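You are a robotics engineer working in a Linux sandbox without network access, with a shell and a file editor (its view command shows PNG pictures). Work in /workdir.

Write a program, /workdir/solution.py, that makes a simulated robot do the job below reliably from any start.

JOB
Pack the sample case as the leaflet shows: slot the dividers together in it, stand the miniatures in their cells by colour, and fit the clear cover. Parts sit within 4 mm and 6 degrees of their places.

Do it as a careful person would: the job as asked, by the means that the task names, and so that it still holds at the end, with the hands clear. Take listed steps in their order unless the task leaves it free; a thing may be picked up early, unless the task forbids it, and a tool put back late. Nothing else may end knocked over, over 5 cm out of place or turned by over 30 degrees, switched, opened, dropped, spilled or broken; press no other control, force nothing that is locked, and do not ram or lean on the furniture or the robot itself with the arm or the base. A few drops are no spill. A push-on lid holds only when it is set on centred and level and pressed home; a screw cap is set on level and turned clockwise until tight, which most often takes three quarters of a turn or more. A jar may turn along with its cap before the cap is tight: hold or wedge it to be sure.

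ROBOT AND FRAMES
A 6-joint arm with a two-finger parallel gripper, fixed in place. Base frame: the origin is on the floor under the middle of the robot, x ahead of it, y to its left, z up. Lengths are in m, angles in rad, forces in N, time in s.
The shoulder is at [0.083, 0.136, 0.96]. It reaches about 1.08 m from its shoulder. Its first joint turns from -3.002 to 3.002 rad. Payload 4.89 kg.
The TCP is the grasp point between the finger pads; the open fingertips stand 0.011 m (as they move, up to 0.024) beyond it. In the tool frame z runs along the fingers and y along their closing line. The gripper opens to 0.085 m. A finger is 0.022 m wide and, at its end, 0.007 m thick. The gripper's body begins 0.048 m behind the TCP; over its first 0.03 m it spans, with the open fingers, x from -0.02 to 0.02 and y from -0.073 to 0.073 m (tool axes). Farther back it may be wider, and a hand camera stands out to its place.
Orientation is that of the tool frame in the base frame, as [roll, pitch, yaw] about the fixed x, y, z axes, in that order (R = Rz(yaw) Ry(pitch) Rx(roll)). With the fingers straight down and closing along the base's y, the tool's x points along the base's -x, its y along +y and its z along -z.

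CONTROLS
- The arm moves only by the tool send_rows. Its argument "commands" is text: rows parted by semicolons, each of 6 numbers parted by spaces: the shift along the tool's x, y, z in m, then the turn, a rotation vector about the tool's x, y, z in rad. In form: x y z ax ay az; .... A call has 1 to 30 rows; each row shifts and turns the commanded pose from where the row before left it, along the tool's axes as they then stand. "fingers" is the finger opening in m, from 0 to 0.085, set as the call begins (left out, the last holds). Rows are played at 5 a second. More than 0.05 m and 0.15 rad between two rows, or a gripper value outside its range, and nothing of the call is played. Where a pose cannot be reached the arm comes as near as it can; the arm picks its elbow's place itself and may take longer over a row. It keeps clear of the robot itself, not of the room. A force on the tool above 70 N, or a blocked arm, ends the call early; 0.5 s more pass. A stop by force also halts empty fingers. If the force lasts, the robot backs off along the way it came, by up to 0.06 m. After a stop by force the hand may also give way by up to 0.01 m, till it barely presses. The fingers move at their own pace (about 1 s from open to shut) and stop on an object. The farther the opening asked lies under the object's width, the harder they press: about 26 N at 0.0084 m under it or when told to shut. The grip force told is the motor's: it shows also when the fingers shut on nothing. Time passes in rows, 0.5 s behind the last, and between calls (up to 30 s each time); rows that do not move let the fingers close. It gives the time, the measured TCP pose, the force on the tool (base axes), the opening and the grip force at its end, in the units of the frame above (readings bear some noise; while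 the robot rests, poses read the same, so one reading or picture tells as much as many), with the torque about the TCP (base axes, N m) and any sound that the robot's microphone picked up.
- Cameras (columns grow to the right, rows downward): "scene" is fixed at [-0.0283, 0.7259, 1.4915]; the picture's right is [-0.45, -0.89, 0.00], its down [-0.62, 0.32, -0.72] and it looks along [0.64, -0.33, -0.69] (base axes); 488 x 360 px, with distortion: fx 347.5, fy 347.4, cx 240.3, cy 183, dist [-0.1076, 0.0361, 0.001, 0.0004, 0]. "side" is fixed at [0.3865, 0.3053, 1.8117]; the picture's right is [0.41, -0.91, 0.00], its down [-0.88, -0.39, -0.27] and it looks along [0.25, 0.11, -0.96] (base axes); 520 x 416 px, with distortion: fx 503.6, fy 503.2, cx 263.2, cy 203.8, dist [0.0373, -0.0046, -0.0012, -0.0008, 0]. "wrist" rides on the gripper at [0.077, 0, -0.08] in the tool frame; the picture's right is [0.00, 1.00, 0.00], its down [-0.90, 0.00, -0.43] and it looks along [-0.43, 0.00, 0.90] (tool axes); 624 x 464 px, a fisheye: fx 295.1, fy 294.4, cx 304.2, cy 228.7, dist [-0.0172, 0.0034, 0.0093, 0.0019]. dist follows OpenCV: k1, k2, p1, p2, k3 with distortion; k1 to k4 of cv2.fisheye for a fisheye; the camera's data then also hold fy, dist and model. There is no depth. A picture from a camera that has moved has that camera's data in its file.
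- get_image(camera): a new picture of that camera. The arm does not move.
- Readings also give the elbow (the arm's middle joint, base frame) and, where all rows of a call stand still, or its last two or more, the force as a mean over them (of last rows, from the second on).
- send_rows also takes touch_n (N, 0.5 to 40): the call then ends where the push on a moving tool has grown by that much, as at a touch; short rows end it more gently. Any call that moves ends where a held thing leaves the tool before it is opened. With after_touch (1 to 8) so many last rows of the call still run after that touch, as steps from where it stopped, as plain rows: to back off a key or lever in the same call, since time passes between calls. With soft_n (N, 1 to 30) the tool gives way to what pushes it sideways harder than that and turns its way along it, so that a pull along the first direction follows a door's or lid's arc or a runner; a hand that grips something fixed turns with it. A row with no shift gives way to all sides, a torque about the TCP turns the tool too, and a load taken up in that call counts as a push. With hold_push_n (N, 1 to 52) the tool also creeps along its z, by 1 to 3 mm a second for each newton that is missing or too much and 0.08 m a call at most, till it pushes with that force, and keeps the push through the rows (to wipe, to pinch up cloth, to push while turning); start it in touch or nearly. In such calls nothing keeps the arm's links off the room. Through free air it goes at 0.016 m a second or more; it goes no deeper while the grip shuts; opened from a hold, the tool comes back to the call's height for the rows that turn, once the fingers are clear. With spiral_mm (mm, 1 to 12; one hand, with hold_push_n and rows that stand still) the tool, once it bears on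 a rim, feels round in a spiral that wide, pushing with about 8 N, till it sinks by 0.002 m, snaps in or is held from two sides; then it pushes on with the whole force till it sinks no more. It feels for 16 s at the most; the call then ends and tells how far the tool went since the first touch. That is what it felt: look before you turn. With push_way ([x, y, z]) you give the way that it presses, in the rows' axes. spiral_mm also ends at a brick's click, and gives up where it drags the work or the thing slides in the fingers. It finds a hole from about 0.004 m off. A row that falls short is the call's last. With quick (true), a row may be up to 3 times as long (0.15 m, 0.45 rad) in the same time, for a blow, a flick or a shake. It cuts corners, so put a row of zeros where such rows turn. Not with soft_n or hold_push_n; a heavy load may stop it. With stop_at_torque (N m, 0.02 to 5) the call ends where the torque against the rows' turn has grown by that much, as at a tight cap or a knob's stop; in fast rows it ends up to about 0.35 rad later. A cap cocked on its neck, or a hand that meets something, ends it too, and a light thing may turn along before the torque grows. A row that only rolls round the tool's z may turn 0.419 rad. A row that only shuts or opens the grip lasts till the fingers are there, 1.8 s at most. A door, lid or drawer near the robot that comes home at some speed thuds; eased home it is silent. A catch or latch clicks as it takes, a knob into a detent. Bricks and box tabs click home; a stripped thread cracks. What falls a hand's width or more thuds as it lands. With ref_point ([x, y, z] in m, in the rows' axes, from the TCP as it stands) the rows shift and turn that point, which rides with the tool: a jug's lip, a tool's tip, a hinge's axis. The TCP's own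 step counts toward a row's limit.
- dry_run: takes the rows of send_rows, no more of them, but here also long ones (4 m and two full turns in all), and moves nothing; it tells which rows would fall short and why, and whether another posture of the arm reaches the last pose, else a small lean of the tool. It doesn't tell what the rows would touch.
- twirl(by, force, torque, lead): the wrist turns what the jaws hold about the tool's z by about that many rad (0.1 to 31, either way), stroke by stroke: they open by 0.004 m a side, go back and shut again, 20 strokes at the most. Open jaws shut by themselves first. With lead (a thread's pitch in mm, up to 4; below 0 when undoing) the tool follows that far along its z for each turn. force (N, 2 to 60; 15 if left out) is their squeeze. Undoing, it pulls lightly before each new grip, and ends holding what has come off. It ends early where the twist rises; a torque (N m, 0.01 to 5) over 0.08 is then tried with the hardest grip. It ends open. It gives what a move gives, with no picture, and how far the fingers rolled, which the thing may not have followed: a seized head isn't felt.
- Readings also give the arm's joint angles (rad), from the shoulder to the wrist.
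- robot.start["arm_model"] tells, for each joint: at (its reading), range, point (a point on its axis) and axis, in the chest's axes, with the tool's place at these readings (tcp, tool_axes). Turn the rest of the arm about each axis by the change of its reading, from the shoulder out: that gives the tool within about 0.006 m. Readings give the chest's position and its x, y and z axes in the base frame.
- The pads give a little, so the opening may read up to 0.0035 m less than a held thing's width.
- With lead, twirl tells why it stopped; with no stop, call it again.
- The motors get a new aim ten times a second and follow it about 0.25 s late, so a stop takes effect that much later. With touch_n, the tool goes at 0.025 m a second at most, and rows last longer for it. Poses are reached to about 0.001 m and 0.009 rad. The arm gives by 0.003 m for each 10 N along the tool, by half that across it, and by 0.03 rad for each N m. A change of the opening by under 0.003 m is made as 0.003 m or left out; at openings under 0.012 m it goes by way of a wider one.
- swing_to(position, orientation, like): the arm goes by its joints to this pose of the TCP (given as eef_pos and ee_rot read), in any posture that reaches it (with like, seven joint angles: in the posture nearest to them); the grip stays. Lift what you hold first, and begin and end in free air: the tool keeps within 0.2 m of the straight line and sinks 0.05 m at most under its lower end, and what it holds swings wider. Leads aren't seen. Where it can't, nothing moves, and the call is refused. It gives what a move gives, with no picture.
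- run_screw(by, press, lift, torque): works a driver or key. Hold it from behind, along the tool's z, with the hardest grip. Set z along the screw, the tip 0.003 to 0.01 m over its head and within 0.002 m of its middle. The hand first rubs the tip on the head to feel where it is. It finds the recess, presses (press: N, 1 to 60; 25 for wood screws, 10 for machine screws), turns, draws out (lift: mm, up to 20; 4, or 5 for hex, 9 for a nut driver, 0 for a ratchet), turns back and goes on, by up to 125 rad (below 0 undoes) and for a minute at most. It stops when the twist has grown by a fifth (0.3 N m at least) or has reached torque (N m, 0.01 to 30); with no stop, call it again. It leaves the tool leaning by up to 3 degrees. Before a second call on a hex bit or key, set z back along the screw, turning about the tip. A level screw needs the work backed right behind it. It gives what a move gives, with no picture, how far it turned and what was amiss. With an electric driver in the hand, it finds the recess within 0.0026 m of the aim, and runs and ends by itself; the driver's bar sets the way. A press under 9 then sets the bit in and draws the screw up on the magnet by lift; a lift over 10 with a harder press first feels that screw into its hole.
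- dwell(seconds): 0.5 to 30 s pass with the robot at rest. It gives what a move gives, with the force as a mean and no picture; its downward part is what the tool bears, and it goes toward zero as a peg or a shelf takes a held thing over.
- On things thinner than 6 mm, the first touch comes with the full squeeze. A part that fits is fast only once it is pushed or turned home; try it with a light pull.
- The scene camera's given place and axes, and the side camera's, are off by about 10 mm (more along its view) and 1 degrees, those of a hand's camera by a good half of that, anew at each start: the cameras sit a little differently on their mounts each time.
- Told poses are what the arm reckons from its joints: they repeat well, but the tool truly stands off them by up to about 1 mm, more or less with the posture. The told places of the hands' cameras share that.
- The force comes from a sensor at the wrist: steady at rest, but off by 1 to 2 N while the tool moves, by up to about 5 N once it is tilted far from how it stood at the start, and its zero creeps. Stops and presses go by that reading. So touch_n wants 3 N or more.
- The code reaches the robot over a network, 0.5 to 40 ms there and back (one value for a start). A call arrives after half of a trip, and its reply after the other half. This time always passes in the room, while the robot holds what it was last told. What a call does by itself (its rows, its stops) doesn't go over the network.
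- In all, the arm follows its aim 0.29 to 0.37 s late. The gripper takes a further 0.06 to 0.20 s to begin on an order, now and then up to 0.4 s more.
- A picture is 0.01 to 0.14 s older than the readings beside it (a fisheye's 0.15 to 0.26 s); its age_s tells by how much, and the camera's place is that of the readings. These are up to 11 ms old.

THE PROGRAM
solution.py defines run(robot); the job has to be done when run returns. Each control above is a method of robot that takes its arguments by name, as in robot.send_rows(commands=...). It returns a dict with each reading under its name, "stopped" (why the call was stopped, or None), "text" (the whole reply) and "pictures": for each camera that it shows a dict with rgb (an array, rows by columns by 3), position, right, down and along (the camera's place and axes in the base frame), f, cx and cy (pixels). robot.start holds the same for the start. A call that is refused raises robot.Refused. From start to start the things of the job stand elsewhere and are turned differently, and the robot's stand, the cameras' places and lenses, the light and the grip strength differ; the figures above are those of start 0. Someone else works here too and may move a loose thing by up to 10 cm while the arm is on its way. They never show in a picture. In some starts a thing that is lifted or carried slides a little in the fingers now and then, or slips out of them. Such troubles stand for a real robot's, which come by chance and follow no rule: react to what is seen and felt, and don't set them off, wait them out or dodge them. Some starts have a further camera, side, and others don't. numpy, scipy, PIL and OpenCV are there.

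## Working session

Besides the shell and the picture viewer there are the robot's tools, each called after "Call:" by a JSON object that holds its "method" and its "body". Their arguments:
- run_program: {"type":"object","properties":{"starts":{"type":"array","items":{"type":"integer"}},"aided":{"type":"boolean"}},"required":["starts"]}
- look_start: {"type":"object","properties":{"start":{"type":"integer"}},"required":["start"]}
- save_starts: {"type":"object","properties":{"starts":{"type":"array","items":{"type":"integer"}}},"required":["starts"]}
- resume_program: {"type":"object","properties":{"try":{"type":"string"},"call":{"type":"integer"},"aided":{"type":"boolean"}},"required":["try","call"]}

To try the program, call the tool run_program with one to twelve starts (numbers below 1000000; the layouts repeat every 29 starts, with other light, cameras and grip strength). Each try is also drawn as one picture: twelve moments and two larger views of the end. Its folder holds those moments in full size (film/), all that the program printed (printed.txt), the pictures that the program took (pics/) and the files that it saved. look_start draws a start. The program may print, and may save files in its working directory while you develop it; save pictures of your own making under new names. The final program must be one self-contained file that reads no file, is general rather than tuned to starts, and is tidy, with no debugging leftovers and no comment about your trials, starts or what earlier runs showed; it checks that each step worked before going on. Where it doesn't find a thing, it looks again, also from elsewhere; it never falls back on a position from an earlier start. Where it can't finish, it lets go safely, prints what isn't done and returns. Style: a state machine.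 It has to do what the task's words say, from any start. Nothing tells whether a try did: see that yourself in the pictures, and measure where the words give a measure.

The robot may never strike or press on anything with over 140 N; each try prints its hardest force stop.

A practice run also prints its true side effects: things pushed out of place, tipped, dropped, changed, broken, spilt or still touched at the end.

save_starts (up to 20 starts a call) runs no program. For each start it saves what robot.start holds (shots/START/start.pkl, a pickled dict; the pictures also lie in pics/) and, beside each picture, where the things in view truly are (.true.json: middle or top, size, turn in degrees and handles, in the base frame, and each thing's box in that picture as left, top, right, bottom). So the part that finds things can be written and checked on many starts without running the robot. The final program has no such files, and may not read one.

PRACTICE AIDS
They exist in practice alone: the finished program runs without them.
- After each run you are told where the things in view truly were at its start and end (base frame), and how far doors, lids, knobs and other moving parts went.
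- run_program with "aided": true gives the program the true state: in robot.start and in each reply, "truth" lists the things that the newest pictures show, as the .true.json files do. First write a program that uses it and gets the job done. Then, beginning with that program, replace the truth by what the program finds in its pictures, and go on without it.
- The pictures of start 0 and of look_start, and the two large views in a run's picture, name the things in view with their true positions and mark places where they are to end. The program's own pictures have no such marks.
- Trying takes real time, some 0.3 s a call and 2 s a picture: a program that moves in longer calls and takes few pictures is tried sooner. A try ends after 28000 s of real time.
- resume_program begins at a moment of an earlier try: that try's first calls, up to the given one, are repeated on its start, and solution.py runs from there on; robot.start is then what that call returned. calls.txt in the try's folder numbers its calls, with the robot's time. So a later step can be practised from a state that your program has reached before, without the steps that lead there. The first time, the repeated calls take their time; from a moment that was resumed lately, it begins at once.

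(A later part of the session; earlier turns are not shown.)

```bash
cd /workdir/dev; cat p5_job.py | sed -n 1,380p
```

```text
# ---------------------------------------------------------------- the job

# The leaflet's steps in their order: what goes in, and where in the case.
STEPS = ([("long", Pose([0, row * CELL, FLOOR])) for row in (-0.5, 0.5)]
         + [("short", Pose.level([column * CELL, 0, FLOOR], math.pi / 2)) for column in (0, -1, 1)]
         + [(colour, Pose([(column - 1.5) * CELL, row * CELL, FLOOR]))
            for column, colour in enumerate(COLOURS) for row in (-1, 0, 1)]
         + [("cover", Pose([0, 0, LEDGE]))])
NAMES = {"long": "long divider", "short": "short divider", "cover": "cover",
         **{colour: colour + " miniature" for colour in COLOURS}}

CASE_INSIDE = np.array([173, 128.5]) * MM
LEDGES = [Pose.level(78 * MM * UP, k * math.pi / 2) @ Pose([0, (26 - half) * MM, 0], turn([math.pi / 2, 0, 0]))
          for k, half in enumerate((75.5, 97.6) * 2)]
TABLE_HEIGHT = 0.74
WORK_RADIUS = 0.6
CARRY_HEIGHT = 0.125
HOVER = 0.055


class GiveUp(Exception):
    pass


class Packer:
    """The state machine: each state is a method that returns the next state."""

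    def __init__(self, robot):
        self.robot, self.arm = robot, Arm(robot)
        scene = robot.start["pictures"]["scene"]
        eye, along = np.array(scene["position"]), np.array(scene["along"])
        self.middle = eye + along * (TABLE_HEIGHT - eye[2]) / along[2]
        self.mount = self.case = self.rack = None
        self.overview, self.first_overview = [], []
        self.loose, self.done = [], set()
        self.first_places, self.empty_grips, self.lost_at = [], [], []
        self.step = self.part = self.grasp = self.hold = self.seat = None
        self.squared = False
        self.tries = collections.Counter()

    def work(self):
        state = self.survey
        try:
            while state:
                state = state()
        except (GiveUp, self.robot.Refused) as trouble:
            print("Cannot finish:", trouble)
        self.withdraw()
        missing = [NAMES[kind] for kind in self.to_do()]
        print("Not in place: " + ", ".join(missing) if missing else "The case is packed and covered.")

    # ------------------------------------------------------------ what is known

    @property
    def table(self):
        return self.middle[2]

    @property
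    def place(self):
        return self.case.pose @ STEPS[self.step][1]

    def to_do(self):
        return [kind for step, (kind, _) in enumerate(STEPS) if step not in self.done]

    def missing(self, kinds):
        return [kind for kind in kinds if sum(part.kind == kind for part in self.loose) < self.to_do().count(kind)]

    def packed(self):
        return [Part(STEPS[step][0], self.case.pose @ STEPS[step][1]) for step in self.done]

    def things(self):
        return [part for part in [self.case, self.rack] + self.packed() + self.loose if part]

    def roofs(self):
        return Roofs([part for part in self.things() if part is not self.part], self.table)

    def in_case(self, point, margin=0.0):
        return bool((np.abs(self.case.pose.inverse()(point)[:2]) < CASE_INSIDE / 2 + margin).all())

    def attempt(self, what, most):
        """Counts the goes at something within the present step; returns how many came before."""
        self.tries[self.step, what] += 1
        if self.tries[self.step, what] > most:
            raise GiveUp("too many tries to " + what)
        return self.tries[self.step, what] - 1

    def holding(self):
        thickness = self.grasp.thickness
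        return max(thickness / 2, thickness - 5 * MM) < self.arm.width < min(1.7 * thickness, thickness + 4 * MM)

    def resting_places(self):
        """Free places to set the present part down, the better ones first."""
        return self.free_slots() + self.ledges() if self.part.kind in DIVIDERS else self.free_spots()

    def free_slots(self):
        """The empty slots of the rack, those with the most room first."""
        others = [part.middle for part in self.loose if part.kind in DIVIDERS and part is not self.part]

        def room(slot):
            return min([1.0] + [span(slot.p - middle) for middle in others])

        slots = sorted((self.rack.pose @ slot for slot in SLOTS), key=room, reverse=True)
        return slots[:max(1, 5 - len(others))]

    def ledges(self):
        """Places flat on the cover where a divider's top edge juts out towards the robot, to be scooped up."""
        ledges = [part.pose @ ledge for part in self.loose if part.kind == "cover" for ledge in LEDGES]
        return sorted(ledges, key=lambda ledge: ledge.R[:, 2] @ (ledge.p - SHOULDER))[:2]

    def free_spots(self):
        """Places on the table between where things stood; a miniature may also lie where its cap is easy to take."""
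        spots = np.array([(a + b) / 2 for a, b in itertools.combinations_with_replacement(self.first_places, 2)])
        roofs, radii = self.roofs(), np.linalg.norm((spots - SHOULDER)[:, :2], axis=1)
        merit = np.minimum(roofs.room(spots), 0.15) - 0.2 * np.abs(radii - 0.63)
        merit[radii > span(self.first_places[0] - SHOULDER) + 0.03] -= 1
        places = []
        for _ in range(3):
            spot = spots[merit.argmax()]
            merit[np.linalg.norm(spots - spot, axis=1) < 0.05] -= 0.04
            places.append(Pose.level(spot, bearing(spot - SHOULDER)))
        lying = [place @ Pose.level((0, 0, 0), yaw * DEG) @ ON_ITS_SIDE for yaw in (0, 45, -45, 90, -90)
                 for place in places if self.part.kind in COLOURS]
        return places + sorted(lying, key=lambda pose: shortfall(pose @ cap_pinch(-50), 0.06, roofs, 0.04))[:4]

    # ------------------------------------------------------------ moving

    def hanging(self, hand):
        """How far the lowest point of the hand, or of what it holds, lies under the TCP."""
        solids = Part(self.part.kind, hand @ self.hold).solids() if self.hold else []
        return max([0.03] + [hand.p[2] - solid[:, 2].min() for solid in solids])

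    def travel(self, goal, rest=2, **options):
        """Up, across and down, well above the things and keeping to the near side of the table."""
        tops = [solid[:, 2].max() + 0.018 for part in self.things() for solid in part.solids()]
        between, angle = blend(self.arm.aim, goal)
        clear = max(tops + [self.table + CARRY_HEIGHT]) + max(self.hanging(between(k / 4)) for k in range(5))
        if span(goal.p - self.arm.aim.p) < 0.015 and angle < 0.3:
            clear = max(goal.p[2], self.arm.aim.p[2])
        ends = [pose.at_height(max(pose.p[2], clear)) for pose in (self.arm.aim, goal)]
        radii = [span(pose.p - SHOULDER) for pose in ends]
        far = ends[int(radii[1] > radii[0])]
        corner = far.shifted(-heading(bearing(far.p - SHOULDER)) * max(0.0, abs(radii[1] - radii[0]) - 0.1))
        return self.arm.move(ends[0], corner, ends[1], goal, rest=rest, **options)

    def ease_down(self, hand, newtons=5.0):
        """Lowers the hand until it bears on something; returns how far above the given pose that is."""
        if not self.arm.feel(hand.raised(3 * MM), newtons):
            self.arm.feel(hand.raised(-(2.3 + newtons / 3) * MM), newtons, step=1.5 * MM)
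        return self.arm.pose.p[2] - hand.p[2]

    def gauge(self, hand, clearance, newtons):
        """Sets the held divider on an edge that it should meet at this hand pose, and notes how low it really hangs."""
        above = hand.raised(clearance)
        self.arm.move(self.arm.aim.at_height(above.p[2]), above, step=0.02)
        if not self.holding():
            return
        self.arm.feel(hand.raised(3 * MM))
        self.arm.feel(hand.raised(-0.02), newtons, step=1.5 * MM)
        high = self.arm.pose.p[2] - hand.p[2]
        if abs(high) > 2 * MM:
            self.hold = self.hold @ Pose(-max(high, -10 * MM) * UP)
        self.arm.move(self.arm.aim.raised(0.012))

    def settle(self, seat, shifts, slack):
        """Lets the held part down at each of some shifts (mm) from a seat; returns the pose in which it went down."""
        for along, aside in shifts:
            pose = seat @ Pose([along * MM, aside * MM, 0])
            hand = pose @ self.hold.inverse()
            self.arm.move(hand.at_height(self.arm.aim.p[2]))
            if not self.holding():
                break
            if self.ease_down(hand, 6.0) < slack and self.holding():
                return pose
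            self.arm.move(self.arm.aim.raised(2.5 * MM))
        return None

    def put_down(self, places):
        """Lowers the held part onto the first of the places that suits the hand; returns its pose if it got there."""
        roofs = self.roofs()
        seat, _ = min((best_seat(self.part.kind, place, self.hold, self.grasp.opening, roofs) for place in places),
                      key=lambda option: option[1])
        if not self.travel(seat.raised(0.045) @ self.hold.inverse()):
            return None
        if self.part.kind in DIVIDERS and seat.R[2, 2] < 0.9 and self.cover_has_moved():
            return None
        if self.part.kind not in DIVIDERS or seat.R[2, 2] < 0.9:
            return self.settle(seat, [(0, 0)], 0.025)
        self.gauge(seat @ Pose([0, 6 * MM, COMB_HEIGHT]) @ self.hold.inverse(), 0.03, 8.0)
        return self.settle(seat, [(0, aside) for aside in (0, 1, -1, 2, -2, 3, -3)], 0.01)

    def let_go(self):
        self.arm.fingers(self.grasp.opening)
        self.hold = None
        self.arm.move(self.arm.aim.raised(HOVER), step=0.028, rest=2)

    def press(self, top, facing, newtons):
        """Presses on a point with shut fingers; returns by how much it stands too high."""
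        hand = min((pinch(top, facing + flip, 0.0, 0.0) for flip in (0, math.pi)),
                   key=lambda pose: abs(posture(pose)[2]))
        self.arm.move(hand.at_height(self.arm.aim.p[2] + 0.02), hand.raised(0.03), fingers=0.0)
        high = self.ease_down(hand, newtons)
        self.arm.move(hand.raised(HOVER))
        return high

    def withdraw(self):
        if self.hold and self.holding():
            self.put_down(self.resting_places())
            self.let_go()
        outward = bearing(self.middle - SHOULDER)
        self.travel(Pose(SHOULDER + 0.45 * heading(outward) + 0.12 * UP, hand_axes(outward)))

    # ------------------------------------------------------------ looking

    def look(self):
        picture = self.robot.get_image(camera="wrist")["pictures"]["wrist"]
        return View(picture, self.arm.pose, self.arm.width, self.mount)

    def look_from(self, point, back, height, facing, lean):
        """A view from `back` short of a point and `height` over the table."""
        eye, axes = Pose(point - back * heading(facing)).at_height(self.table + height).p, hand_axes(facing, lean * DEG)
        self.travel(Pose(eye - axes @ CAMERA_ON_HAND, axes), fingers=0.085)
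        return self.look()

    def look_around(self, point, number, back=0.085, height=0.29, swing=80, lean=0):
        """Three views of a place from different sides, and other ones for each number."""
        facing = bearing(point - SHOULDER) + (0, 25, -25)[number % 3] * DEG
        return [self.look_from(point, back, height + 0.02 * (number % 2), facing + side * swing * DEG, lean)
                for side in (-1, 0, 1)]

    def renew(self, kinds, parts):
        self.loose = [part for part in self.loose if part.kind not in kinds] + [part for part in parts if part]

    def cover_has_moved(self):
        """Looks at the cover under the hand and brings its pose up to date."""
        known = next(part for part in self.loose if part.kind == "cover")
        found = find_cover([self.look()], known.pose.p, 0.15)
        self.renew(("cover",), [found or known])
        return not found or min(np.abs(pose(CASE_BODY[0]) - known.pose(CASE_BODY[0])).max()
                                for pose in turned_alike("cover", found.pose)) > 2.5 * MM

    def notice_miniatures(self, views, centre, radius):
        """Brings the list of standing miniatures up to date for what the views show around a place."""
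        def loose(part):
            return (all(part.apart(other.pose.p) > 0.02 for other in self.packed() if other.kind in COLOURS)
                    and all(part.apart(other.pose.p) > 0.07 for other in self.loose if other.kind == "cover")
                    and sum(part.apart(point) < 0.015 for point in self.empty_grips) < 2)

        def unseen(part):
            return (all(part.apart(other.pose.p) > 0.03 for other in seen)
                    and (part.apart(centre) > radius - 0.01 or shown(views, part.pose(CAP)).min() < 1))

        seen = []
        for inside in (False, True):
            level = Pose(centre).at_height(self.table + inside * FLOOR).p
            seen += [part for part in find_miniatures(views, level, radius)
                     if self.in_case(part.pose.p, 0.01) == inside and loose(part)]
        self.renew(COLOURS, seen + [part for part in self.loose if part.kind in COLOURS and (part.astray or unseen(part))])

    def notice_fallen(self, views, centre, radius, least=0.38):
        """Brings the list of miniatures that lie or lean up to date for what the views show around a place."""
        self.loose = [part for part in self.loose if part.kind not in COLOURS or not part.astray
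                      or span(part.pose(CAP_MIDDLE) - centre) > radius]
        finds = []
        for cap in find_caps(views, Pose(centre).at_height(self.table).p, radius):
            rivals = [part for part in self.loose if part.kind in COLOURS and part.apart(cap) < 0.025
                      and self.in_case(part.pose.p, 0.03)]
            roofs, near = Roofs([part for part in self.things() if part not in rivals], self.table), steepest(views, cap, 4)
            if roofs.over(cap) > 5 * MM and is_new(self.first_overview, cap):
                part, score = find_fallen_miniature(near, cap, roofs)
                if score > max([least] + [rate(near, rival, roofs) + 0.15 for rival in rivals]):
                    finds.append((score, part, rivals))
        for _, part, rivals in sorted(finds, key=lambda find: -find[0]):
            self.loose = [other for other in self.loose if other not in rivals]
            foot = Pose(part.pose(CAP_MIDDLE)).at_height(self.table + FLOOR * self.in_case(part.pose.p))
            if all(np.linalg.norm(other.middle - part.middle) > 0.028 for other in self.loose):
                self.loose.append(Part(part.kind, foot) if np.linalg.norm(foot.p - part.pose.p) < 0.017 else part)

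    def notice_upended(self, views):
        """Looks whether a missing miniature stands on its head in a cell, which hides its cap."""
        for view in views:
            view.hide_behind([self.case] + self.packed())
        roofs = Roofs(self.things(), self.table)
        caps = [self.case.pose(spot.p) + 0.012 * UP for kind, spot in STEPS if kind in COLOURS]
        part, score = max((find_fallen_miniature(views, cap, roofs, [colour]) for cap in caps if roofs.over(cap) > 0
                           for colour in self.missing(COLOURS)), key=lambda find: find[1], default=(None, 0))
        if score > 0.36 and part.pose.R[2, 2] < -0.7:
            self.loose.append(part)

    def notice_case(self, views, carried=()):
        """Brings the case's pose up to date by its outline and what is in it; False if the views don't show it."""
        inside = [STEPS[step] for step in self.done]
        caps = [spot(CAP_FACE) for kind, spot in inside if kind in COLOURS]
        edges = [spot(box(DIVIDERS[kind] / MM - 8, 3, (43.99, 44))) for kind, spot in inside if kind in DIVIDERS]
        full = len(caps) == 12
        looks = [Look(caps, "yellow", 0.03)] if full else LOOKS["case"] + [Look(edges, "pale")] * bool(edges)
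        around = list(carried) + [solid for part in self.loose if part.kind in COLOURS for solid in part.solids()]

        def fitted(pose, reaches):
            within = [(pose @ spot)(piece) for kind, spot in inside if kind in COLOURS for piece in (SHOULDERS, CAP)]
            return fit(views, pose, looks, (0.01, 0.01, 0, 0, 0, 0.05), reaches, around + within * (not full))

        def merit(found):
            moved = self.case.apart(found.pose.p) > 2 * MM
            return found.support * (found.spread[:2].max() < MM) - 0.03 * moved + 0.17 * full

        options = [fitted(self.case.pose, reaches) for reaches in ((4, 3, 2), (10, 6, 3, 2))]
        if max(map(merit, options)) < 0.7:
            for guess in guess_cases(views, self.case.pose.p, 0.15):
                guess = min(turned_alike("case", guess), key=lambda pose: abs(wrap(pose.yaw - self.case.pose.yaw)))
                options.append(fitted(fitted(guess, (14, 8, 4)).pose, (4, 3, 2)))
        best = max(options, key=merit)
        if merit(best) < 0.55:
            return False
        self.case = Part("case", best.pose)
        return True

    # ------------------------------------------------------------ states: finding the things

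    def survey(self):
        """Sweeps the camera over the table, each time in another zigzag; when repeated, also back along the far side."""
        number = self.attempt("find everything", 9)
        outward, radius = bearing(self.middle - SHOULDER), span(self.middle - SHOULDER)
        self.overview = []
        for station in range(-3, 4):
            facing = outward + 0.2 * station + 0.05 * (number % 3)
            back, lean = (0.17, -12) if (station + number) % 2 else (0.03, -6)
            self.overview.append(self.look_from(SHOULDER + radius * heading(facing), back, 0.43, facing, lean))
        for station in range(3, -4, -1) if number % 2 else ():
            facing = outward + 0.2 * station + 0.05 * (number % 3) + 0.1
            self.overview.append(self.look_from(SHOULDER + (radius + 0.1) * heading(facing), 0.08, 0.43,
                                                facing + math.pi / 2, -12))
        return self.take_stock if self.mount else self.calibrate

    def calibrate(self):
        """Looks at the case from five sides, which tells both its pose and the camera's seat on the hand."""
        freedom = (1, 1, 0.002, 0, 0, 1)
        for guess in guess_cases(self.overview, self.middle, WORK_RADIUS)[:2]:
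            outward = bearing(guess.p - SHOULDER)
            ahead = outward + wrap(guess.yaw - outward, math.pi / 2)
            views = [self.look_from(guess.p, back, height, ahead + swing * DEG, lean)
                     for swing, lean, back, height in ((90, 0, 0.04, 0.235), (0, 0, 0.04, 0.235), (0, 30, 0.16, 0.2),
                                                       (0, -20, -0.04, 0.255), (-90, 0, 0.04, 0.235))]
            found = fit(views, guess, LOOKS["case"], freedom, (24, 14, 8, 4, 2), mount=camera_on_hand())
            found = fit(views + self.overview, found.pose, LOOKS["case"], freedom, (8, 4, 2, 2), mount=found.mount)
            if found.support > 0.75:
                self.mount, self.middle[2] = found.mount, found.pose.p[2]
                self.case = Part("case", min(turned_alike("case", found.pose),
                                             key=lambda pose: pose.R[:, 0] @ heading(outward + math.pi / 2)))
                return self.take_stock
        return self.survey

    def take_stock(self):
        """Finds the case, the cover and the miniatures in the survey's views."""
        self.first_overview = self.first_overview or self.overview
        if not self.notice_case(steepest(self.overview, self.case.pose.p, 3)):
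            return self.survey
        self.renew(("cover",) + COLOURS, [find_cover(self.overview, self.middle, WORK_RADIUS)])
        if self.missing(["cover"]) and self.to_do()[0] == "cover":
            self.loose.append(Part("cover", Pose(self.lost_at.pop() if self.lost_at else self.case.pose.p), True))
        self.notice_miniatures(self.overview, self.middle, WORK_RADIUS)
        if self.step is None:
            self.first_places = [part.pose.p for part in self.things()]
        if self.to_do()[0] in DIVIDERS:
            return self.read_rack if self.rack else self.seek_rack
        if self.missing(COLOURS):
            self.notice_fallen(self.overview, self.middle, WORK_RADIUS, 0.27)
        return self.inspect

    def seek_rack(self):
        """Looks closely at what may be the rack."""
        for guess in guess_racks(self.overview, self.middle, WORK_RADIUS, self.case.pose):
            self.rack = find_rack([self.look_from(guess.p, 0.03, 0.25, bearing(guess.p - SHOULDER), -8)], guess)
            if self.rack:
                return self.read_rack
        return self.survey

    def read_rack(self):
        """Looks along the rack's slots for the dividers that stand in them."""
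```

```bash
cd /workdir/dev; cat p5_job.py | sed -n 380,720p
```

```text
        """Looks along the rack's slots for the dividers that stand in them."""
        slots = [self.rack.pose @ slot for slot in SLOTS]
        slot = slots[(2, 1, 3, 0, 4)[self.attempt("read the rack", 8) % 5]]
        grasp, _ = best_grasp(Part("short", slot), [self.case.pose.raised(FLOOR)], Roofs([], self.table))
        self.travel(grasp.hand.raised(0.1), fingers=0.085)
        views = [self.look()]
        found = [find_divider(views, slot) for slot in slots]
        if all(found):
            self.rack.pose = self.rack.pose.nudged(np.median([a.to(b.pose) for a, b in zip(slots, found)], axis=0))
        self.renew(DIVIDERS, found)
        missing = self.missing(DIVIDERS)
        if missing and self.step is not None:
            spots, number = [self.rack.pose.p, self.case.pose.p] + self.lost_at, self.attempt("find a divider", 9)
            if missing[0] == self.to_do()[0] or number % 3 == 0:
                self.loose.append(Part(missing[0], Pose(spots[number % len(spots)]), True))
        return self.choose

    def inspect(self):
        """Looks into the case from above and notes which cells are rightly filled."""
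        views = self.look_around(self.case.pose.p, self.attempt("inspect the case", 10))
        if not self.notice_case(views):
            return self.survey
        for part in find_miniatures(views, self.case.pose.raised(FLOOR).p, 0.1):
            for step, (kind, spot) in enumerate(STEPS):
                gap = part.apart(self.case.pose(spot.p))
                if kind == part.kind and gap < 3.2 * MM:
                    self.done.add(step)
                elif kind in COLOURS and gap < 0.02:
                    self.done.discard(step)
        self.notice_miniatures(views, self.case.pose.p, 0.14)
        if self.missing(COLOURS):
            self.notice_fallen(views, self.case.pose.p, 0.14)
            self.notice_upended(views)
        return self.choose

    # ------------------------------------------------------------ states: fetching a part

    def choose(self):
        """Takes up the leaflet's next step with the nearest part that suits it, but first sees to what has fallen."""
        self.step = min(set(range(len(STEPS))) - self.done, default=None)
        if self.step is None:
            return None
        fallen = [part for part in self.loose if part.astray]
        suitable = fallen or [part for part in self.loose if part.kind == STEPS[self.step][0]]
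        if not suitable:
            return self.survey
        self.part = min(suitable, key=lambda part: part.apart(self.place.p))
        if not fallen:
            return self.approach
        if self.part.kind == "cover":
            return self.size_up_cover
        return self.size_up_divider if self.part.kind in DIVIDERS else self.size_up_miniature

    def approach(self):
        """Hovers over the part and looks whether it and its neighbours are still where they were seen."""
        number, misses = self.attempt("reach the " + NAMES[self.part.kind], 14), self.tries[self.step, "grip"]
        kind, expected = self.part.kind, self.part.pose
        grasp, _ = best_grasp(self.part, [self.place], self.roofs(), misses)
        self.travel(grasp.hand.raised(HOVER + 0.012 * (number % 3)), fingers=grasp.opening)
        views = [self.look()]
        if kind not in COLOURS:
            self.loose.remove(self.part)
            self.renew([], [find_cover(views, expected.p, 0.12) if kind == "cover" else find_divider(views, expected)])
        self.notice_miniatures(views, expected.p, 0.14)
        there = [part for part in self.loose if part.kind == kind and part.apart(expected.p) < 0.01]
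        if not there:
            return self.choose
        self.part = there[0]
        self.grasp, _ = best_grasp(self.part, [self.place], self.roofs(), misses)
        return self.take

    def size_up_miniature(self):
        """Looks at a fallen miniature from three sides."""
        middle = self.part.middle
        views = self.look_around(middle, self.attempt("pick up what has fallen", 16))
        if self.in_case(middle, 0.05):
            self.notice_case(views)
        self.notice_miniatures(views, middle, 0.15)
        self.notice_fallen(views, middle, 0.15)
        if self.in_case(middle, 0.03):
            self.notice_upended(views)
        fallen = [part for part in self.loose if part.astray and part.apart(middle) < 0.14]
        self.part = min(fallen, key=lambda part: part.apart(middle), default=None)
        return self.plan_rescue if self.part else self.choose

    def size_up_cover(self):
        """Looks at the fallen cover from three sides."""
        middle = Pose(self.part.middle).at_height(self.table).p
        views = self.look_around(middle, self.attempt("pick up what has fallen", 16), 0.11, 0.35)
        self.part = find_fallen_cover(views, middle, self.roofs())
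        self.renew(("cover",), [self.part])
        if not self.part:
            return self.survey
        return self.plan_rescue if self.part.astray else self.choose

    def size_up_divider(self):
        """Looks from six sides for a divider that is not in the rack; it may even have fallen into its place."""
        kind, expected = self.part.kind, self.part.middle
        middle, number = Pose(expected).at_height(self.table).p, self.attempt("pick up what has fallen", 16)
        views = self.look_around(middle, number) + self.look_around(middle, number, 0.18, 0.2, -62, 28)
        self.loose.remove(self.part)
        if kind == STEPS[self.step][0] and self.in_case(middle, 0.05) and self.notice_case(views[:3]):
            if find_divider(views[:3], self.place):
                return self.press_divider
        self.part, score = find_fallen_divider(views, self.part, self.table, self.things())
        in_rack = self.rack.pose.inverse() @ self.part.pose
        slotted = in_rack.R[2, 2] > 0.98 and in_rack.p[2] < 0.012 and np.abs(in_rack.p[:2]).max() < 0.07
        sure = span(self.part.middle - expected) < np.interp(score, (0.3, 0.36, 0.5, 0.55), (0, 0.008, 0.008, 0.07))
        if slotted or score < 0.24 or not sure and self.attempt("make out a fallen divider", 16) % 3 == 2:
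            return self.survey
        self.loose.append(self.part)
        self.lost_at = [self.part.middle]
        return self.plan_rescue if sure else self.size_up_divider

    def plan_rescue(self):
        """Plans to pick up the fallen part, or else the neighbour that is most in its way."""
        def plan(part, without=()):
            self.part = part
            roofs = Roofs([other for other in things if other not in (part, *without)], self.table)
            return *best_grasp(part, self.resting_places(), roofs, self.tries[self.step, "grip"]), part

        def turn_to_go(part):
            return round(plan(fallen, [part])[1] / (4 * MM)), not part.astray, span(part.middle - fallen.middle)

        fallen, packed = self.part, dict(zip(self.packed(), self.done))
        things = [self.case, self.rack, *packed, *self.loose]
        near = [part for part in self.loose if part is not fallen and part.apart(fallen.middle) < 0.14
                and part.kind in (DIVIDERS if fallen.kind in DIVIDERS else COLOURS)]
        near += [part for part in packed if {part.kind, fallen.kind} <= set(COLOURS) and part.apart(fallen.middle) < 0.07]
        plans = [plan(fallen)]
        if plans[0][1] > 2 * MM and plan(fallen, near)[1] < plans[0][1] - 2 * MM:
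            for part in sorted(near, key=turn_to_go):
                plans.append(plan(part))
                if plans[-1][1] < 2 * MM:
                    break
        self.grasp, lack, self.part = min(plans, key=lambda option: option[1])
        if lack > 0.015:
            raise GiveUp("a fallen part is out of reach")
        if self.part in packed:
            self.done.remove(packed[self.part])
            self.loose.append(self.part)
        self.part.astray = True
        return self.take

    def take(self):
        """Comes down around the part, shuts the fingers and lifts it clear."""
        hand, opening = self.grasp.hand, self.grasp.opening + self.grasp.extra
        self.travel(backed_off(hand, 0.04), rest=0, fingers=opening)
        down = not self.arm.feel(hand) or self.arm.pose.p[2] < hand.p[2] + 3 * MM
        if down:
            self.arm.fingers(0.0)
        if not (down and self.holding()):
            if self.arm.width < 1.5 * MM:
                self.empty_grips.append(self.part.pose.p)
            self.arm.fingers(opening)
            self.arm.move(backed_off(hand, HOVER), step=0.028)
            misses = self.attempt("grip", 10)
            self.part.astray |= self.part.kind in DIVIDERS and misses % 3 == 1
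            return self.choose
        self.loose.remove(self.part)
        slip = (self.arm.pose.inverse() @ hand @ self.grasp.hold).p - self.grasp.hold.p
        self.hold, self.squared = self.grasp.hold.shifted(slip * [1, 0, 1]), False
        self.arm.move(self.arm.aim.raised(0.02), step=0.01)
        return self.set_aside if self.part.astray else self.carry

    def carry(self):
        """Brings the part over its place and looks at the case and at how the part sits in the fingers."""
        self.attempt("bring the " + NAMES[self.part.kind] + " to the case", 30)
        kind, expected = self.part.kind, self.place
        self.seat, lack = best_seat(kind, expected, self.hold, self.grasp.opening, self.roofs())
        if lack > 0.02:
            return self.set_aside
        height = LIP + (0.018 if self.squared else 0.045) if kind in DIVIDERS else CARRY_HEIGHT
        over = self.seat.at_height(self.table + height) @ self.hold.inverse()
        if kind in DIVIDERS:
            over = over.shifted(6 * MM * heading(bearing(-over.R[:, 0])))
        arrived = self.holding() and self.travel(over)
        if not self.holding():
            return self.recover
        if not arrived:
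            return self.carry
        view, carried = self.look(), Part(kind, self.arm.pose @ self.hold)
        if not self.notice_case([view], carried.hiders()):
            return self.seek_case
        if kind in DIVIDERS and self.squared:
            between_pads = self.grasp.hold.shifted((self.hold.p - self.grasp.hold.p) * [1, 0, 1])
            self.hold = self.arm.pose.inverse() @ find_held_divider(view, Part(kind, self.arm.pose @ between_pads))
        if kind == "cover":
            found = fit([view], carried.pose, LOOKS[kind], (0.005, 0.002, 0.005, 0.02, 0.05, 0.02), (12, 8, 4, 2, 2))
            self.hold = self.arm.pose.inverse() @ found.pose
        if span(self.place.p - expected.p) > 0.01 or carried.apart(self.arm.pose(self.hold.p)) > 4 * MM:
            return self.carry
        self.seat = self.place @ expected.inverse() @ self.seat
        if kind in DIVIDERS and not self.squared:
            return self.square_up
        if self.attempt("put the " + NAMES[kind] + " in", 15) % 5 == 4:
            return self.set_aside
        return self.slot_in if kind in DIVIDERS else self.fit_cover if kind == "cover" else self.stand_in

    def seek_case(self):
        """Looks for the case from higher up, with the part still in the fingers."""
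        self.arm.move(self.arm.aim.raised(0.1).shifted(0.04 * heading(bearing(-self.arm.aim.R[:, 0]))), rest=2)
        found = self.notice_case([self.look()], Part(self.part.kind, self.arm.pose @ self.hold).hiders())
        return self.carry if found and self.attempt("find the case", 12) % 3 < 2 else self.set_aside

    def set_aside(self):
        """Sets the part down on a free place, to be gripped afresh."""
        places = self.resting_places()
        first = self.tries[self.step, "find a free place"] % len(places)
        seat = self.holding() and self.put_down(places[first:] + places[:first])
        if not self.holding():
            return self.recover
        if not seat:
            self.attempt("find a free place", 8)
            return self.set_aside
        self.let_go()
        self.loose.append(Part(self.part.kind, seat, seat.R[2, 2] < 0.9))
        if not self.part.astray:
            return self.survey
        return self.inspect if self.part.kind in COLOURS and self.in_case(self.part.middle, 0.03) else self.choose

    def recover(self):
        """After the part has left the fingers, it is looked for under the hand; a miniature may have rolled anywhere."""
        self.hold, self.lost_at = None, [self.arm.pose.p]
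        if self.part.kind in COLOURS:
            return self.survey
        self.loose.append(Part(self.part.kind, self.arm.pose, True))
        return self.choose

    # ------------------------------------------------------------ states: putting it in

    def square_up(self):
        """Sets the divider's lower edge on the case's rim, which levels it and tells how low it hangs."""
        own = self.case.pose.inverse() @ self.seat
        wall = np.array([0, 66.6] if self.part.kind == "long" else [88.7, 0]) * MM
        hand = min((self.case.pose @ Pose([*(side * wall), LIP], own.R) @ self.hold.inverse() for side in (-1, 1)),
                   key=lambda pose: posture(pose)[0])
        self.gauge(hand, 0.025 if self.squared else 0.045, 20.0)
        self.squared = True
        return self.carry

    def slot_in(self):
        """Dips one end of the divider into the case, feels for the wall with it, levels it and lets it down."""
        half, grip = DIVIDERS[self.part.kind] / 2, self.hold.inverse()
        end = 1 if (self.attempt("slot the divider in", 15) + self.step) % 2 else -1

        def tipped(out, lead, trail):
            corner = Pose([end * (half + out * MM), 0, LIP - FLOOR + lead * MM],
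                          turn([0, end * (trail - lead) * MM / (2 * half), 0]))
            return self.seat @ corner @ Pose([-end * half, 0, 0]) @ grip

        def push():
            return (self.arm.force - free) @ self.seat.R * [-end, 1, 1]

        def sinks(*where):
            for _ in range(3):
                stuck = self.arm.feel(tipped(*where), 7.0, 2.5 * MM, rest=3)
                if stuck or push()[2] < 1.6 or abs(push()[1]) < 0.6:
                    return not stuck and push()[2] < 1.6
                self.seat = self.seat @ Pose([0, math.copysign(MM, push()[1]), 0])
            return False

        self.arm.move(tipped(-4.5, 8, 22), rest=3)
        free = self.arm.force
        if not sinks(-4.5, -4, 10):
            return self.square_up
        enough = 1.0 + max(0.0, push()[0])
        wall = next((out for out in range(-2, 6)
                     if self.arm.feel(tipped(out, -4, 10), step=2.5 * MM, rest=3) or push()[0] > enough), None)
        if wall is None or self.arm.feel(tipped(wall + 0.5, -4, -3), 7.0, 1.5 * MM) or not sinks(wall, -5, -5):
            return self.square_up
        shifts = ((-1, 0), (0, 0), (-2, 0), (1, 0), (-1, 1), (-1, -1))
        seat = self.settle(self.seat, [(end * (wall + along), aside) for along, aside in shifts], 0.012)
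        if not seat:
            return self.square_up
        self.case.pose = self.case.pose.shifted(seat.p - self.place.p)
        self.let_go()
        return self.press_divider

    def press_divider(self):
        """Presses across the divider's top edge, which also tells whether it is right down."""
        top = self.place([CELL / 2 if self.part.kind == "long" else 0, 0, DIVIDER_HEIGHT])
        return self.judge(self.press(top, self.place.yaw + math.pi / 2, 8.0))

    def judge(self, high):
        """The state that follows when a part was found to stand this much too high in its place."""
        if abs(high) < 2.5 * MM:
            self.done.add(self.step)
        elif high < 0:
            return self.survey
        else:
            self.loose.append(Part(self.part.kind, self.place.raised(high)))
        return self.choose

    def stand_in(self):
        """Lets the miniature down into its cell."""
        if not self.settle(self.seat, [(0, 0)], 0.02):
            return self.carry
        self.let_go()
        return self.check_miniature

    def check_miniature(self):
        """Looks whether the miniature stands in the middle of its cell."""
        views = [self.look()]
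        self.notice_case(views, [self.place(SHOULDERS), self.place(CAP)])
        there = find_miniatures(views, self.place.p, 0.025)
        if there and there[0].kind == self.part.kind and there[0].apart(self.place.p) < 2.8 * MM:
            self.done.add(self.step)
            return self.choose
        return self.inspect

    def fit_cover(self):
        """Lets the cover down over the case's lip."""
        if not self.settle(self.seat, [(0, 0), (2, 2), (-2, -2), (2, -2), (-2, 2)], 0.006):
            return self.carry
        self.let_go()
        return self.press_cover

    def press_cover(self):
        """Presses the cover home by its knob, which also tells whether it is right down."""
        return self.judge(self.press(self.place(KNOB_TOP * UP), self.place.yaw, 20.0))


def run(robot):
    Packer(robot).work()
```

```bash
cd /workdir/dev; cat t61.py; cat t55.py; cat devtail.py; cat ed.py
```

```text
from t55 import *
P=pics('028_start23','survey',16); true=np.array([.526,.88,.758]); ims=[]
for p in P[7:21]:
    v=sview(G,p); c=v.pixels(true).astype(int)
    if v.read(v.clear,v.pixels(true[None]))[0]>0.5:
        x,y=np.clip(c-40,0,[624-80,464-80]); ims.append(cv2.resize(np.hstack([bgr(p)[y:y+80,x:x+80],np.dstack([v.map('gold')[y:y+80,x:x+80]*255]*3).astype(np.uint8)]),None,fx=2.4,fy=2.4))
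        w=v.rgb[y:y+80,x:x+80].reshape(-1,3); k=np.argsort(w[:,2]/w[:,1])[:20]; q=w[k].mean(0); print(p['k'],np.round(v.pose.p,2),q,'b/g %.2f g/r %.2f'%((q[2]+.03)/(q[1]+.03),(q[1]+.03)/(q[0]+.03)))
save(ims[:9],3)
first=[sview(G,dict(p,state=P[0]['state'])) for p in pics('028_start23','survey')[:7]]
V=[sview(G,p) for p in P[7:21]]
print([(np.round(c*1e3),G['is_new'](first,c)) for c in G['find_caps'](V,np.array([.5,.8,.74]),0.2)], G['Packer'].__init__ and np.round(pics('028_start23','survey')[3]['reading']['eef_pos'],2))
# offline rescue plans at recorded plan_rescue states
from ov import *
import sys,time
Part=G['Part']; P=lambda p:Pose(*p)
def states(run,name,step=None):
    log=pickle.load(open(rundir(run)+'/log.pkl','rb')); return [kw for k,kw,r in log if k=='state' and kw['name']==name and step in (None,kw['step'])]
def packer(st):
    K=G['Packer'].__new__(G['Packer']); K.case=Part('case',P(st['case'])); K.rack=Part('rack',P(st['rack'])); K.done=st['done']; K.loose=[Part(k,P(p),a) for k,p,a in st['loose']]; K.middle=np.array([0,0,st['table']]); K.step=st['step']
    K.part=min(K.loose,key=lambda p:np.linalg.norm(p.pose.p-st['part'][0])); K.tries=G['collections'].Counter(); K.first_places=[p.pose.p for p in K.things()]; return K
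def say(g,l): return 'lack %.1f thick %.0f tilt %.0f slant %.2f extra %.0f at %s'%(l*1e3,g.thickness*1e3,np.degrees(np.arccos(-g.hand.R[2,2])),g.hand.R[2,1],g.extra*1e3,np.round(g.hold.inverse()([0,0,G['fingertip'](g.thickness)])*1e3))
def why(g,K):
    roofs=K.roofs()
    for o in (g.opening+g.extra,g.thickness+.004):
        own=G['hand_points'](o); d=roofs.over(g.hand(own)); k=d.argmin(); print('      open %.0f worst %.1f at'%(o*1e3,d[k]*1e3),np.round(own[k]*1e3),'roof %.0f'%((g.hand(own[k])[2]-d[k]-K.table)*1e3),'short %.1f'%(1e3*G['shortfall'](g.hand,o,roofs,.04)),end='')
    print(' seat',np.round([1e3*G['best_seat'](K.part.kind,pl,g.hold,g.opening,roofs)[1] for pl in K.resting_places()]))
if __name__=='__main__':
  import os
  if not os.path.exists('/workdir/tmp/plans.pkl'):
    S=[(r,states(r,'plan_rescue',s)[n]) for r,s,n in (('024_start24',1,0),('024_start2',0,0),('024_start1',3,0),('024_start25',2,1),('022_start11',0,2),('023_start15',1,0))]; pickle.dump(S,open('/workdir/tmp/plans.pkl','wb'))
  for run,st in pickle.load(open('/workdir/tmp/plans.pkl','rb')):
    K=packer(st); t=time.time(); g,l=G['best_grasp'](K.part,K.resting_places(),K.roofs()); print(run,say(g,l),'%.1fs'%(time.time()-t)); why(g,K)


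# ======== development only
import pickle, time, traceback
INJECT=[(range(5,17),5),(range(17,18),1)]; SALT=9
STOP=99
ROWS=14
GATHER=False
ONLY=False
_first=[]
np.set_printoptions(suppress=True,linewidth=200,precision=2)
_notes=open('notes.txt','a')
def note(*a): print(*a,file=_notes,flush=True)
class Recorder:
    def __init__(s, robot):
        s._r = robot; s.start = robot.start; s.Refused = robot.Refused; s.log = [('start', {}, robot.start)]; s.n = 0; s.state=''; s.pics=0
    def __getattr__(s, name):
        f = getattr(s._r, name)
        def call(**kw):
            if name=='get_image': s.pics+=1; s.tag('%d'%s.pics); note('  PIC',s.pics)
            r = f(**kw); s.n += 1; s.log.append((name, kw, r))
            if 'eef_pos' in r:
                snd=[l for l in r['text'].split('\n') if any(w in l.lower() for w in ('sound','heard','click','thud'))]
                note('  #%d'%s.n,'t%.0f'%r['clock'],kw.get('commands','').count(';')+1,{k:v for k,v in kw.items() if k!='commands'} or '',np.round(np.array(r['eef_pos'])*1e3,1),'F',np.array(r.get('mean force',r['ft_force'])),'w%.1f'%(r['gripper_width']*1e3),(r['stopped'] or '')[:70],*snd)
            return r
        return call
    def tag(s, name, **kw): s.log.append(('tag', dict(kw, name=name), None))
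    def dump(s): pickle.dump(s.log, open('log.pkl', 'wb'))
_fit=fit
def fit(views,pose,looks,*a,**k):
    r=_fit(views,pose,looks,*a,**k); name=[n for n,l in LOOKS.items() if l is looks]; d=pose.to(r.pose)*1e3
    if name!=['red']: note('    fit',name and name[0],'%.2f'%r.support,r.spots,np.round(d,1),'sp',np.round(r.spread[:2]*1e3,2))
    return r
def _wrap(name):
    f=getattr(Packer,name)
    def g(s,*a,**k):
        r=f(s,*a,**k); note('    %s ->'%name,'%.1f mm'%(r*1e3) if isinstance(r,float) else r); return r
    setattr(Packer,name,g)
for _n in ('ease_down','cover_has_moved'): _wrap(_n)
_fm=find_miniatures
def find_miniatures(views,centre,radius):
    r=_fm(views,centre,radius); note('    minis',[(p.kind[0],tuple(np.round((p.pose.p-centre)[:2]*1e3,1).tolist())) for p in sorted(r,key=lambda p:p.apart(centre))[:3]],len(r)); return r
_seq=[]
def _state(name):
    f=getattr(Packer,name)
    def g(s):
        note('STATE',name,s.step,s.part and s.part.kind); _seq.append((name,s.step))
        P=lambda p:p and (p.p,p.R)
        s.robot.log.append(('state',dict(name=name,step=s.step,hold=P(s.hold),mount=P(s.mount),case=s.case and P(s.case.pose),seat=P(s.seat),table=s.table,kind=s.part and s.part.kind,done=set(s.done),loose=[(p.kind,P(p.pose),p.astray) for p in s.loose],part=s.part and P(s.part.pose),rack=s.rack and P(s.rack.pose)),None))
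        if GATHER and name=='take_stock' and s.step is not None:
            T=[o for k,kw,r in s.robot.log[-30:] if k=='get_image' for o in r['truth'] if 'divider' in o['name']]
            known=[p for p in s.things() if p.kind in DIVIDERS]
            o=max(T,key=lambda o:min([np.linalg.norm(p.middle-o['centre']) for p in known])); print({k:v for k,v in o.items() if k not in('box','size')})
            s.robot.log.append(('state',dict([kw for k,kw,r in s.robot.log if k=='state'][-1],name='gather',lost=o),None))
            s.look_around(np.array(o['centre']),0); raise GiveUp('GATHER')
        if name=='approach' and (s.step>=STOP or (ONLY and not _drops and _first and _first[0] in s.done)): raise GiveUp('STOP')
        if name=='carry' and s.step in _drops and (s.squared==_drops[s.step][1]): 
            _now.append(_drops.pop(s.step)[0])
            if s.step==17 and _more: _drops[17]=(_more.pop(),False)
        return f(s)
    setattr(Packer,name,g)
_drops={}; _now=[]; _more=[]
_play=Arm.play
def _injected(s,poses,**o):
    if not _now: return _play(s,poses,**o)
    k=max(1,min(len(poses)-3,int(_now.pop()*min(len(poses),ROWS)))); note('  INJECT drop at row',k,'of',len(poses))
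    _play(s,poses[:k]) and _play(s,poses[k:k+3],fingers=0.05); _play(s,[s.aim],fingers=0.0); return False
Arm.play=_injected
_ff=find_fallen_miniature
def find_fallen_miniature(views,cap,roofs,*a):
    p,sc=_ff(views,cap,roofs,*a); (a and sc<0.3) or note('    fallen',p.kind,'%.2f'%sc,'cap',np.round(cap*1e3),'mid',np.round(p.pose([0,0,.049])*1e3),'tilt %.0f'%np.degrees(np.arccos(p.pose.R[2,2]))); return p,sc
_fc=find_fallen_cover
def find_fallen_cover(*a):
    p=_fc(*a); note('    fallen cover',p and (np.round(p.pose.p*1e3),'tilt %.0f'%np.degrees(np.arccos(p.pose.R[2,2])),p.astray)); return p
_fd=find_fallen_divider
def find_fallen_divider(views,part,*a):
    kind=part.kind; p,sc=_fd(views,part,*a); T=[o for o in (_R[0].log[-1][2] or {}).get('truth',[]) if kind in o['name']]
    o=min(T,key=lambda o:np.linalg.norm(p.middle-o['centre']),default=None)
    note('    fallen',kind,'%.2f'%sc,np.round(p.middle*1e3),'tilt %.0f'%np.degrees(np.arccos(p.pose.R[2,2])),*(('err',np.round((p.middle-o['centre'])*1e3,1),'true tilt',o.get('tilt',0)) if o else ())); return p,sc
_R=[]
_bg=best_grasp
def best_grasp(part,places,roofs,misses=0):
    g,l=_bg(part,places,roofs,misses)
    if l>0 or part.astray: note('    grasp lack %.1f'%(l*1e3),'thick %.0f'%(g.thickness*1e3),'tilt %.0f'%np.degrees(np.arccos(-g.hand.R[2,2])),'phi %.0f'%np.degrees(np.arccos(-g.hold.R[2,2])),'slant %.2f'%g.hand.R[2,1],'extra %.0f'%(g.extra*1e3),'at',np.round(g.hold.inverse()([0,0,fingertip(g.thickness)])*1e3))
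    return g,l
_src=[n for n,f in vars(Packer).items() if callable(f) and f.__code__.co_argcount==1 and n not in ('work','packed','things','roofs','to_do','resting_places','free_slots','free_spots','ledges','holding','look','cover_has_moved','let_go','withdraw') and f.__name__!='g']
for _n in _src: _state(_n)
def run(robot):
    robot=Recorder(robot); t=time.time(); _R.append(robot)
    rng=np.random.default_rng(int(abs(robot.start['pictures']['scene']['position'][0])*1e5)+SALT)
    for steps,n in INJECT:
        for k in rng.permutation(steps)[:n]: _drops[int(k)]=(rng.uniform(0.15,0.45 if rng.random()<0.85 or k==17 else 1.0),False)
    _more.append(rng.uniform(0.3,0.55))
    _first.extend(sorted(_drops)[-1:])
    print('drops',{k:round(v[0],2) for k,v in sorted(_drops.items())})
    if GATHER: Packer.to_do=lambda s,f=Packer.to_do: f(s)[:1]
    try: Packer(robot).work()
    except Exception: note(traceback.format_exc()); print(traceback.format_exc()[-600:])
    finally: robot.dump(); robot.log.clear()
    c=collections.Counter(_seq); import resource; print('MB',resource.getrusage(0).ru_maxrss//1024,'calls',robot.n,'pics',robot.pics,'real %.0f'%(time.time()-t),'repeats',{'%s%s'%k:v for k,v in c.items() if v>1})
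def sub(f,*pairs):
    s=open('/workdir/dev/'+f).read()
    for a,b in zip(pairs[::2],pairs[1::2]):
        assert s.count(a)==1,(s.count(a),a[:80]); s=s.replace(a,b)
    open('/workdir/dev/'+f,'w').write(s)
def between(f,a,b,new):
    s=open('/workdir/dev/'+f).read(); i=s.index(a); j=s.index(b,i+1) if b else len(s)
    open('/workdir/dev/'+f,'w').write(s[:i]+new+s[j:])
```

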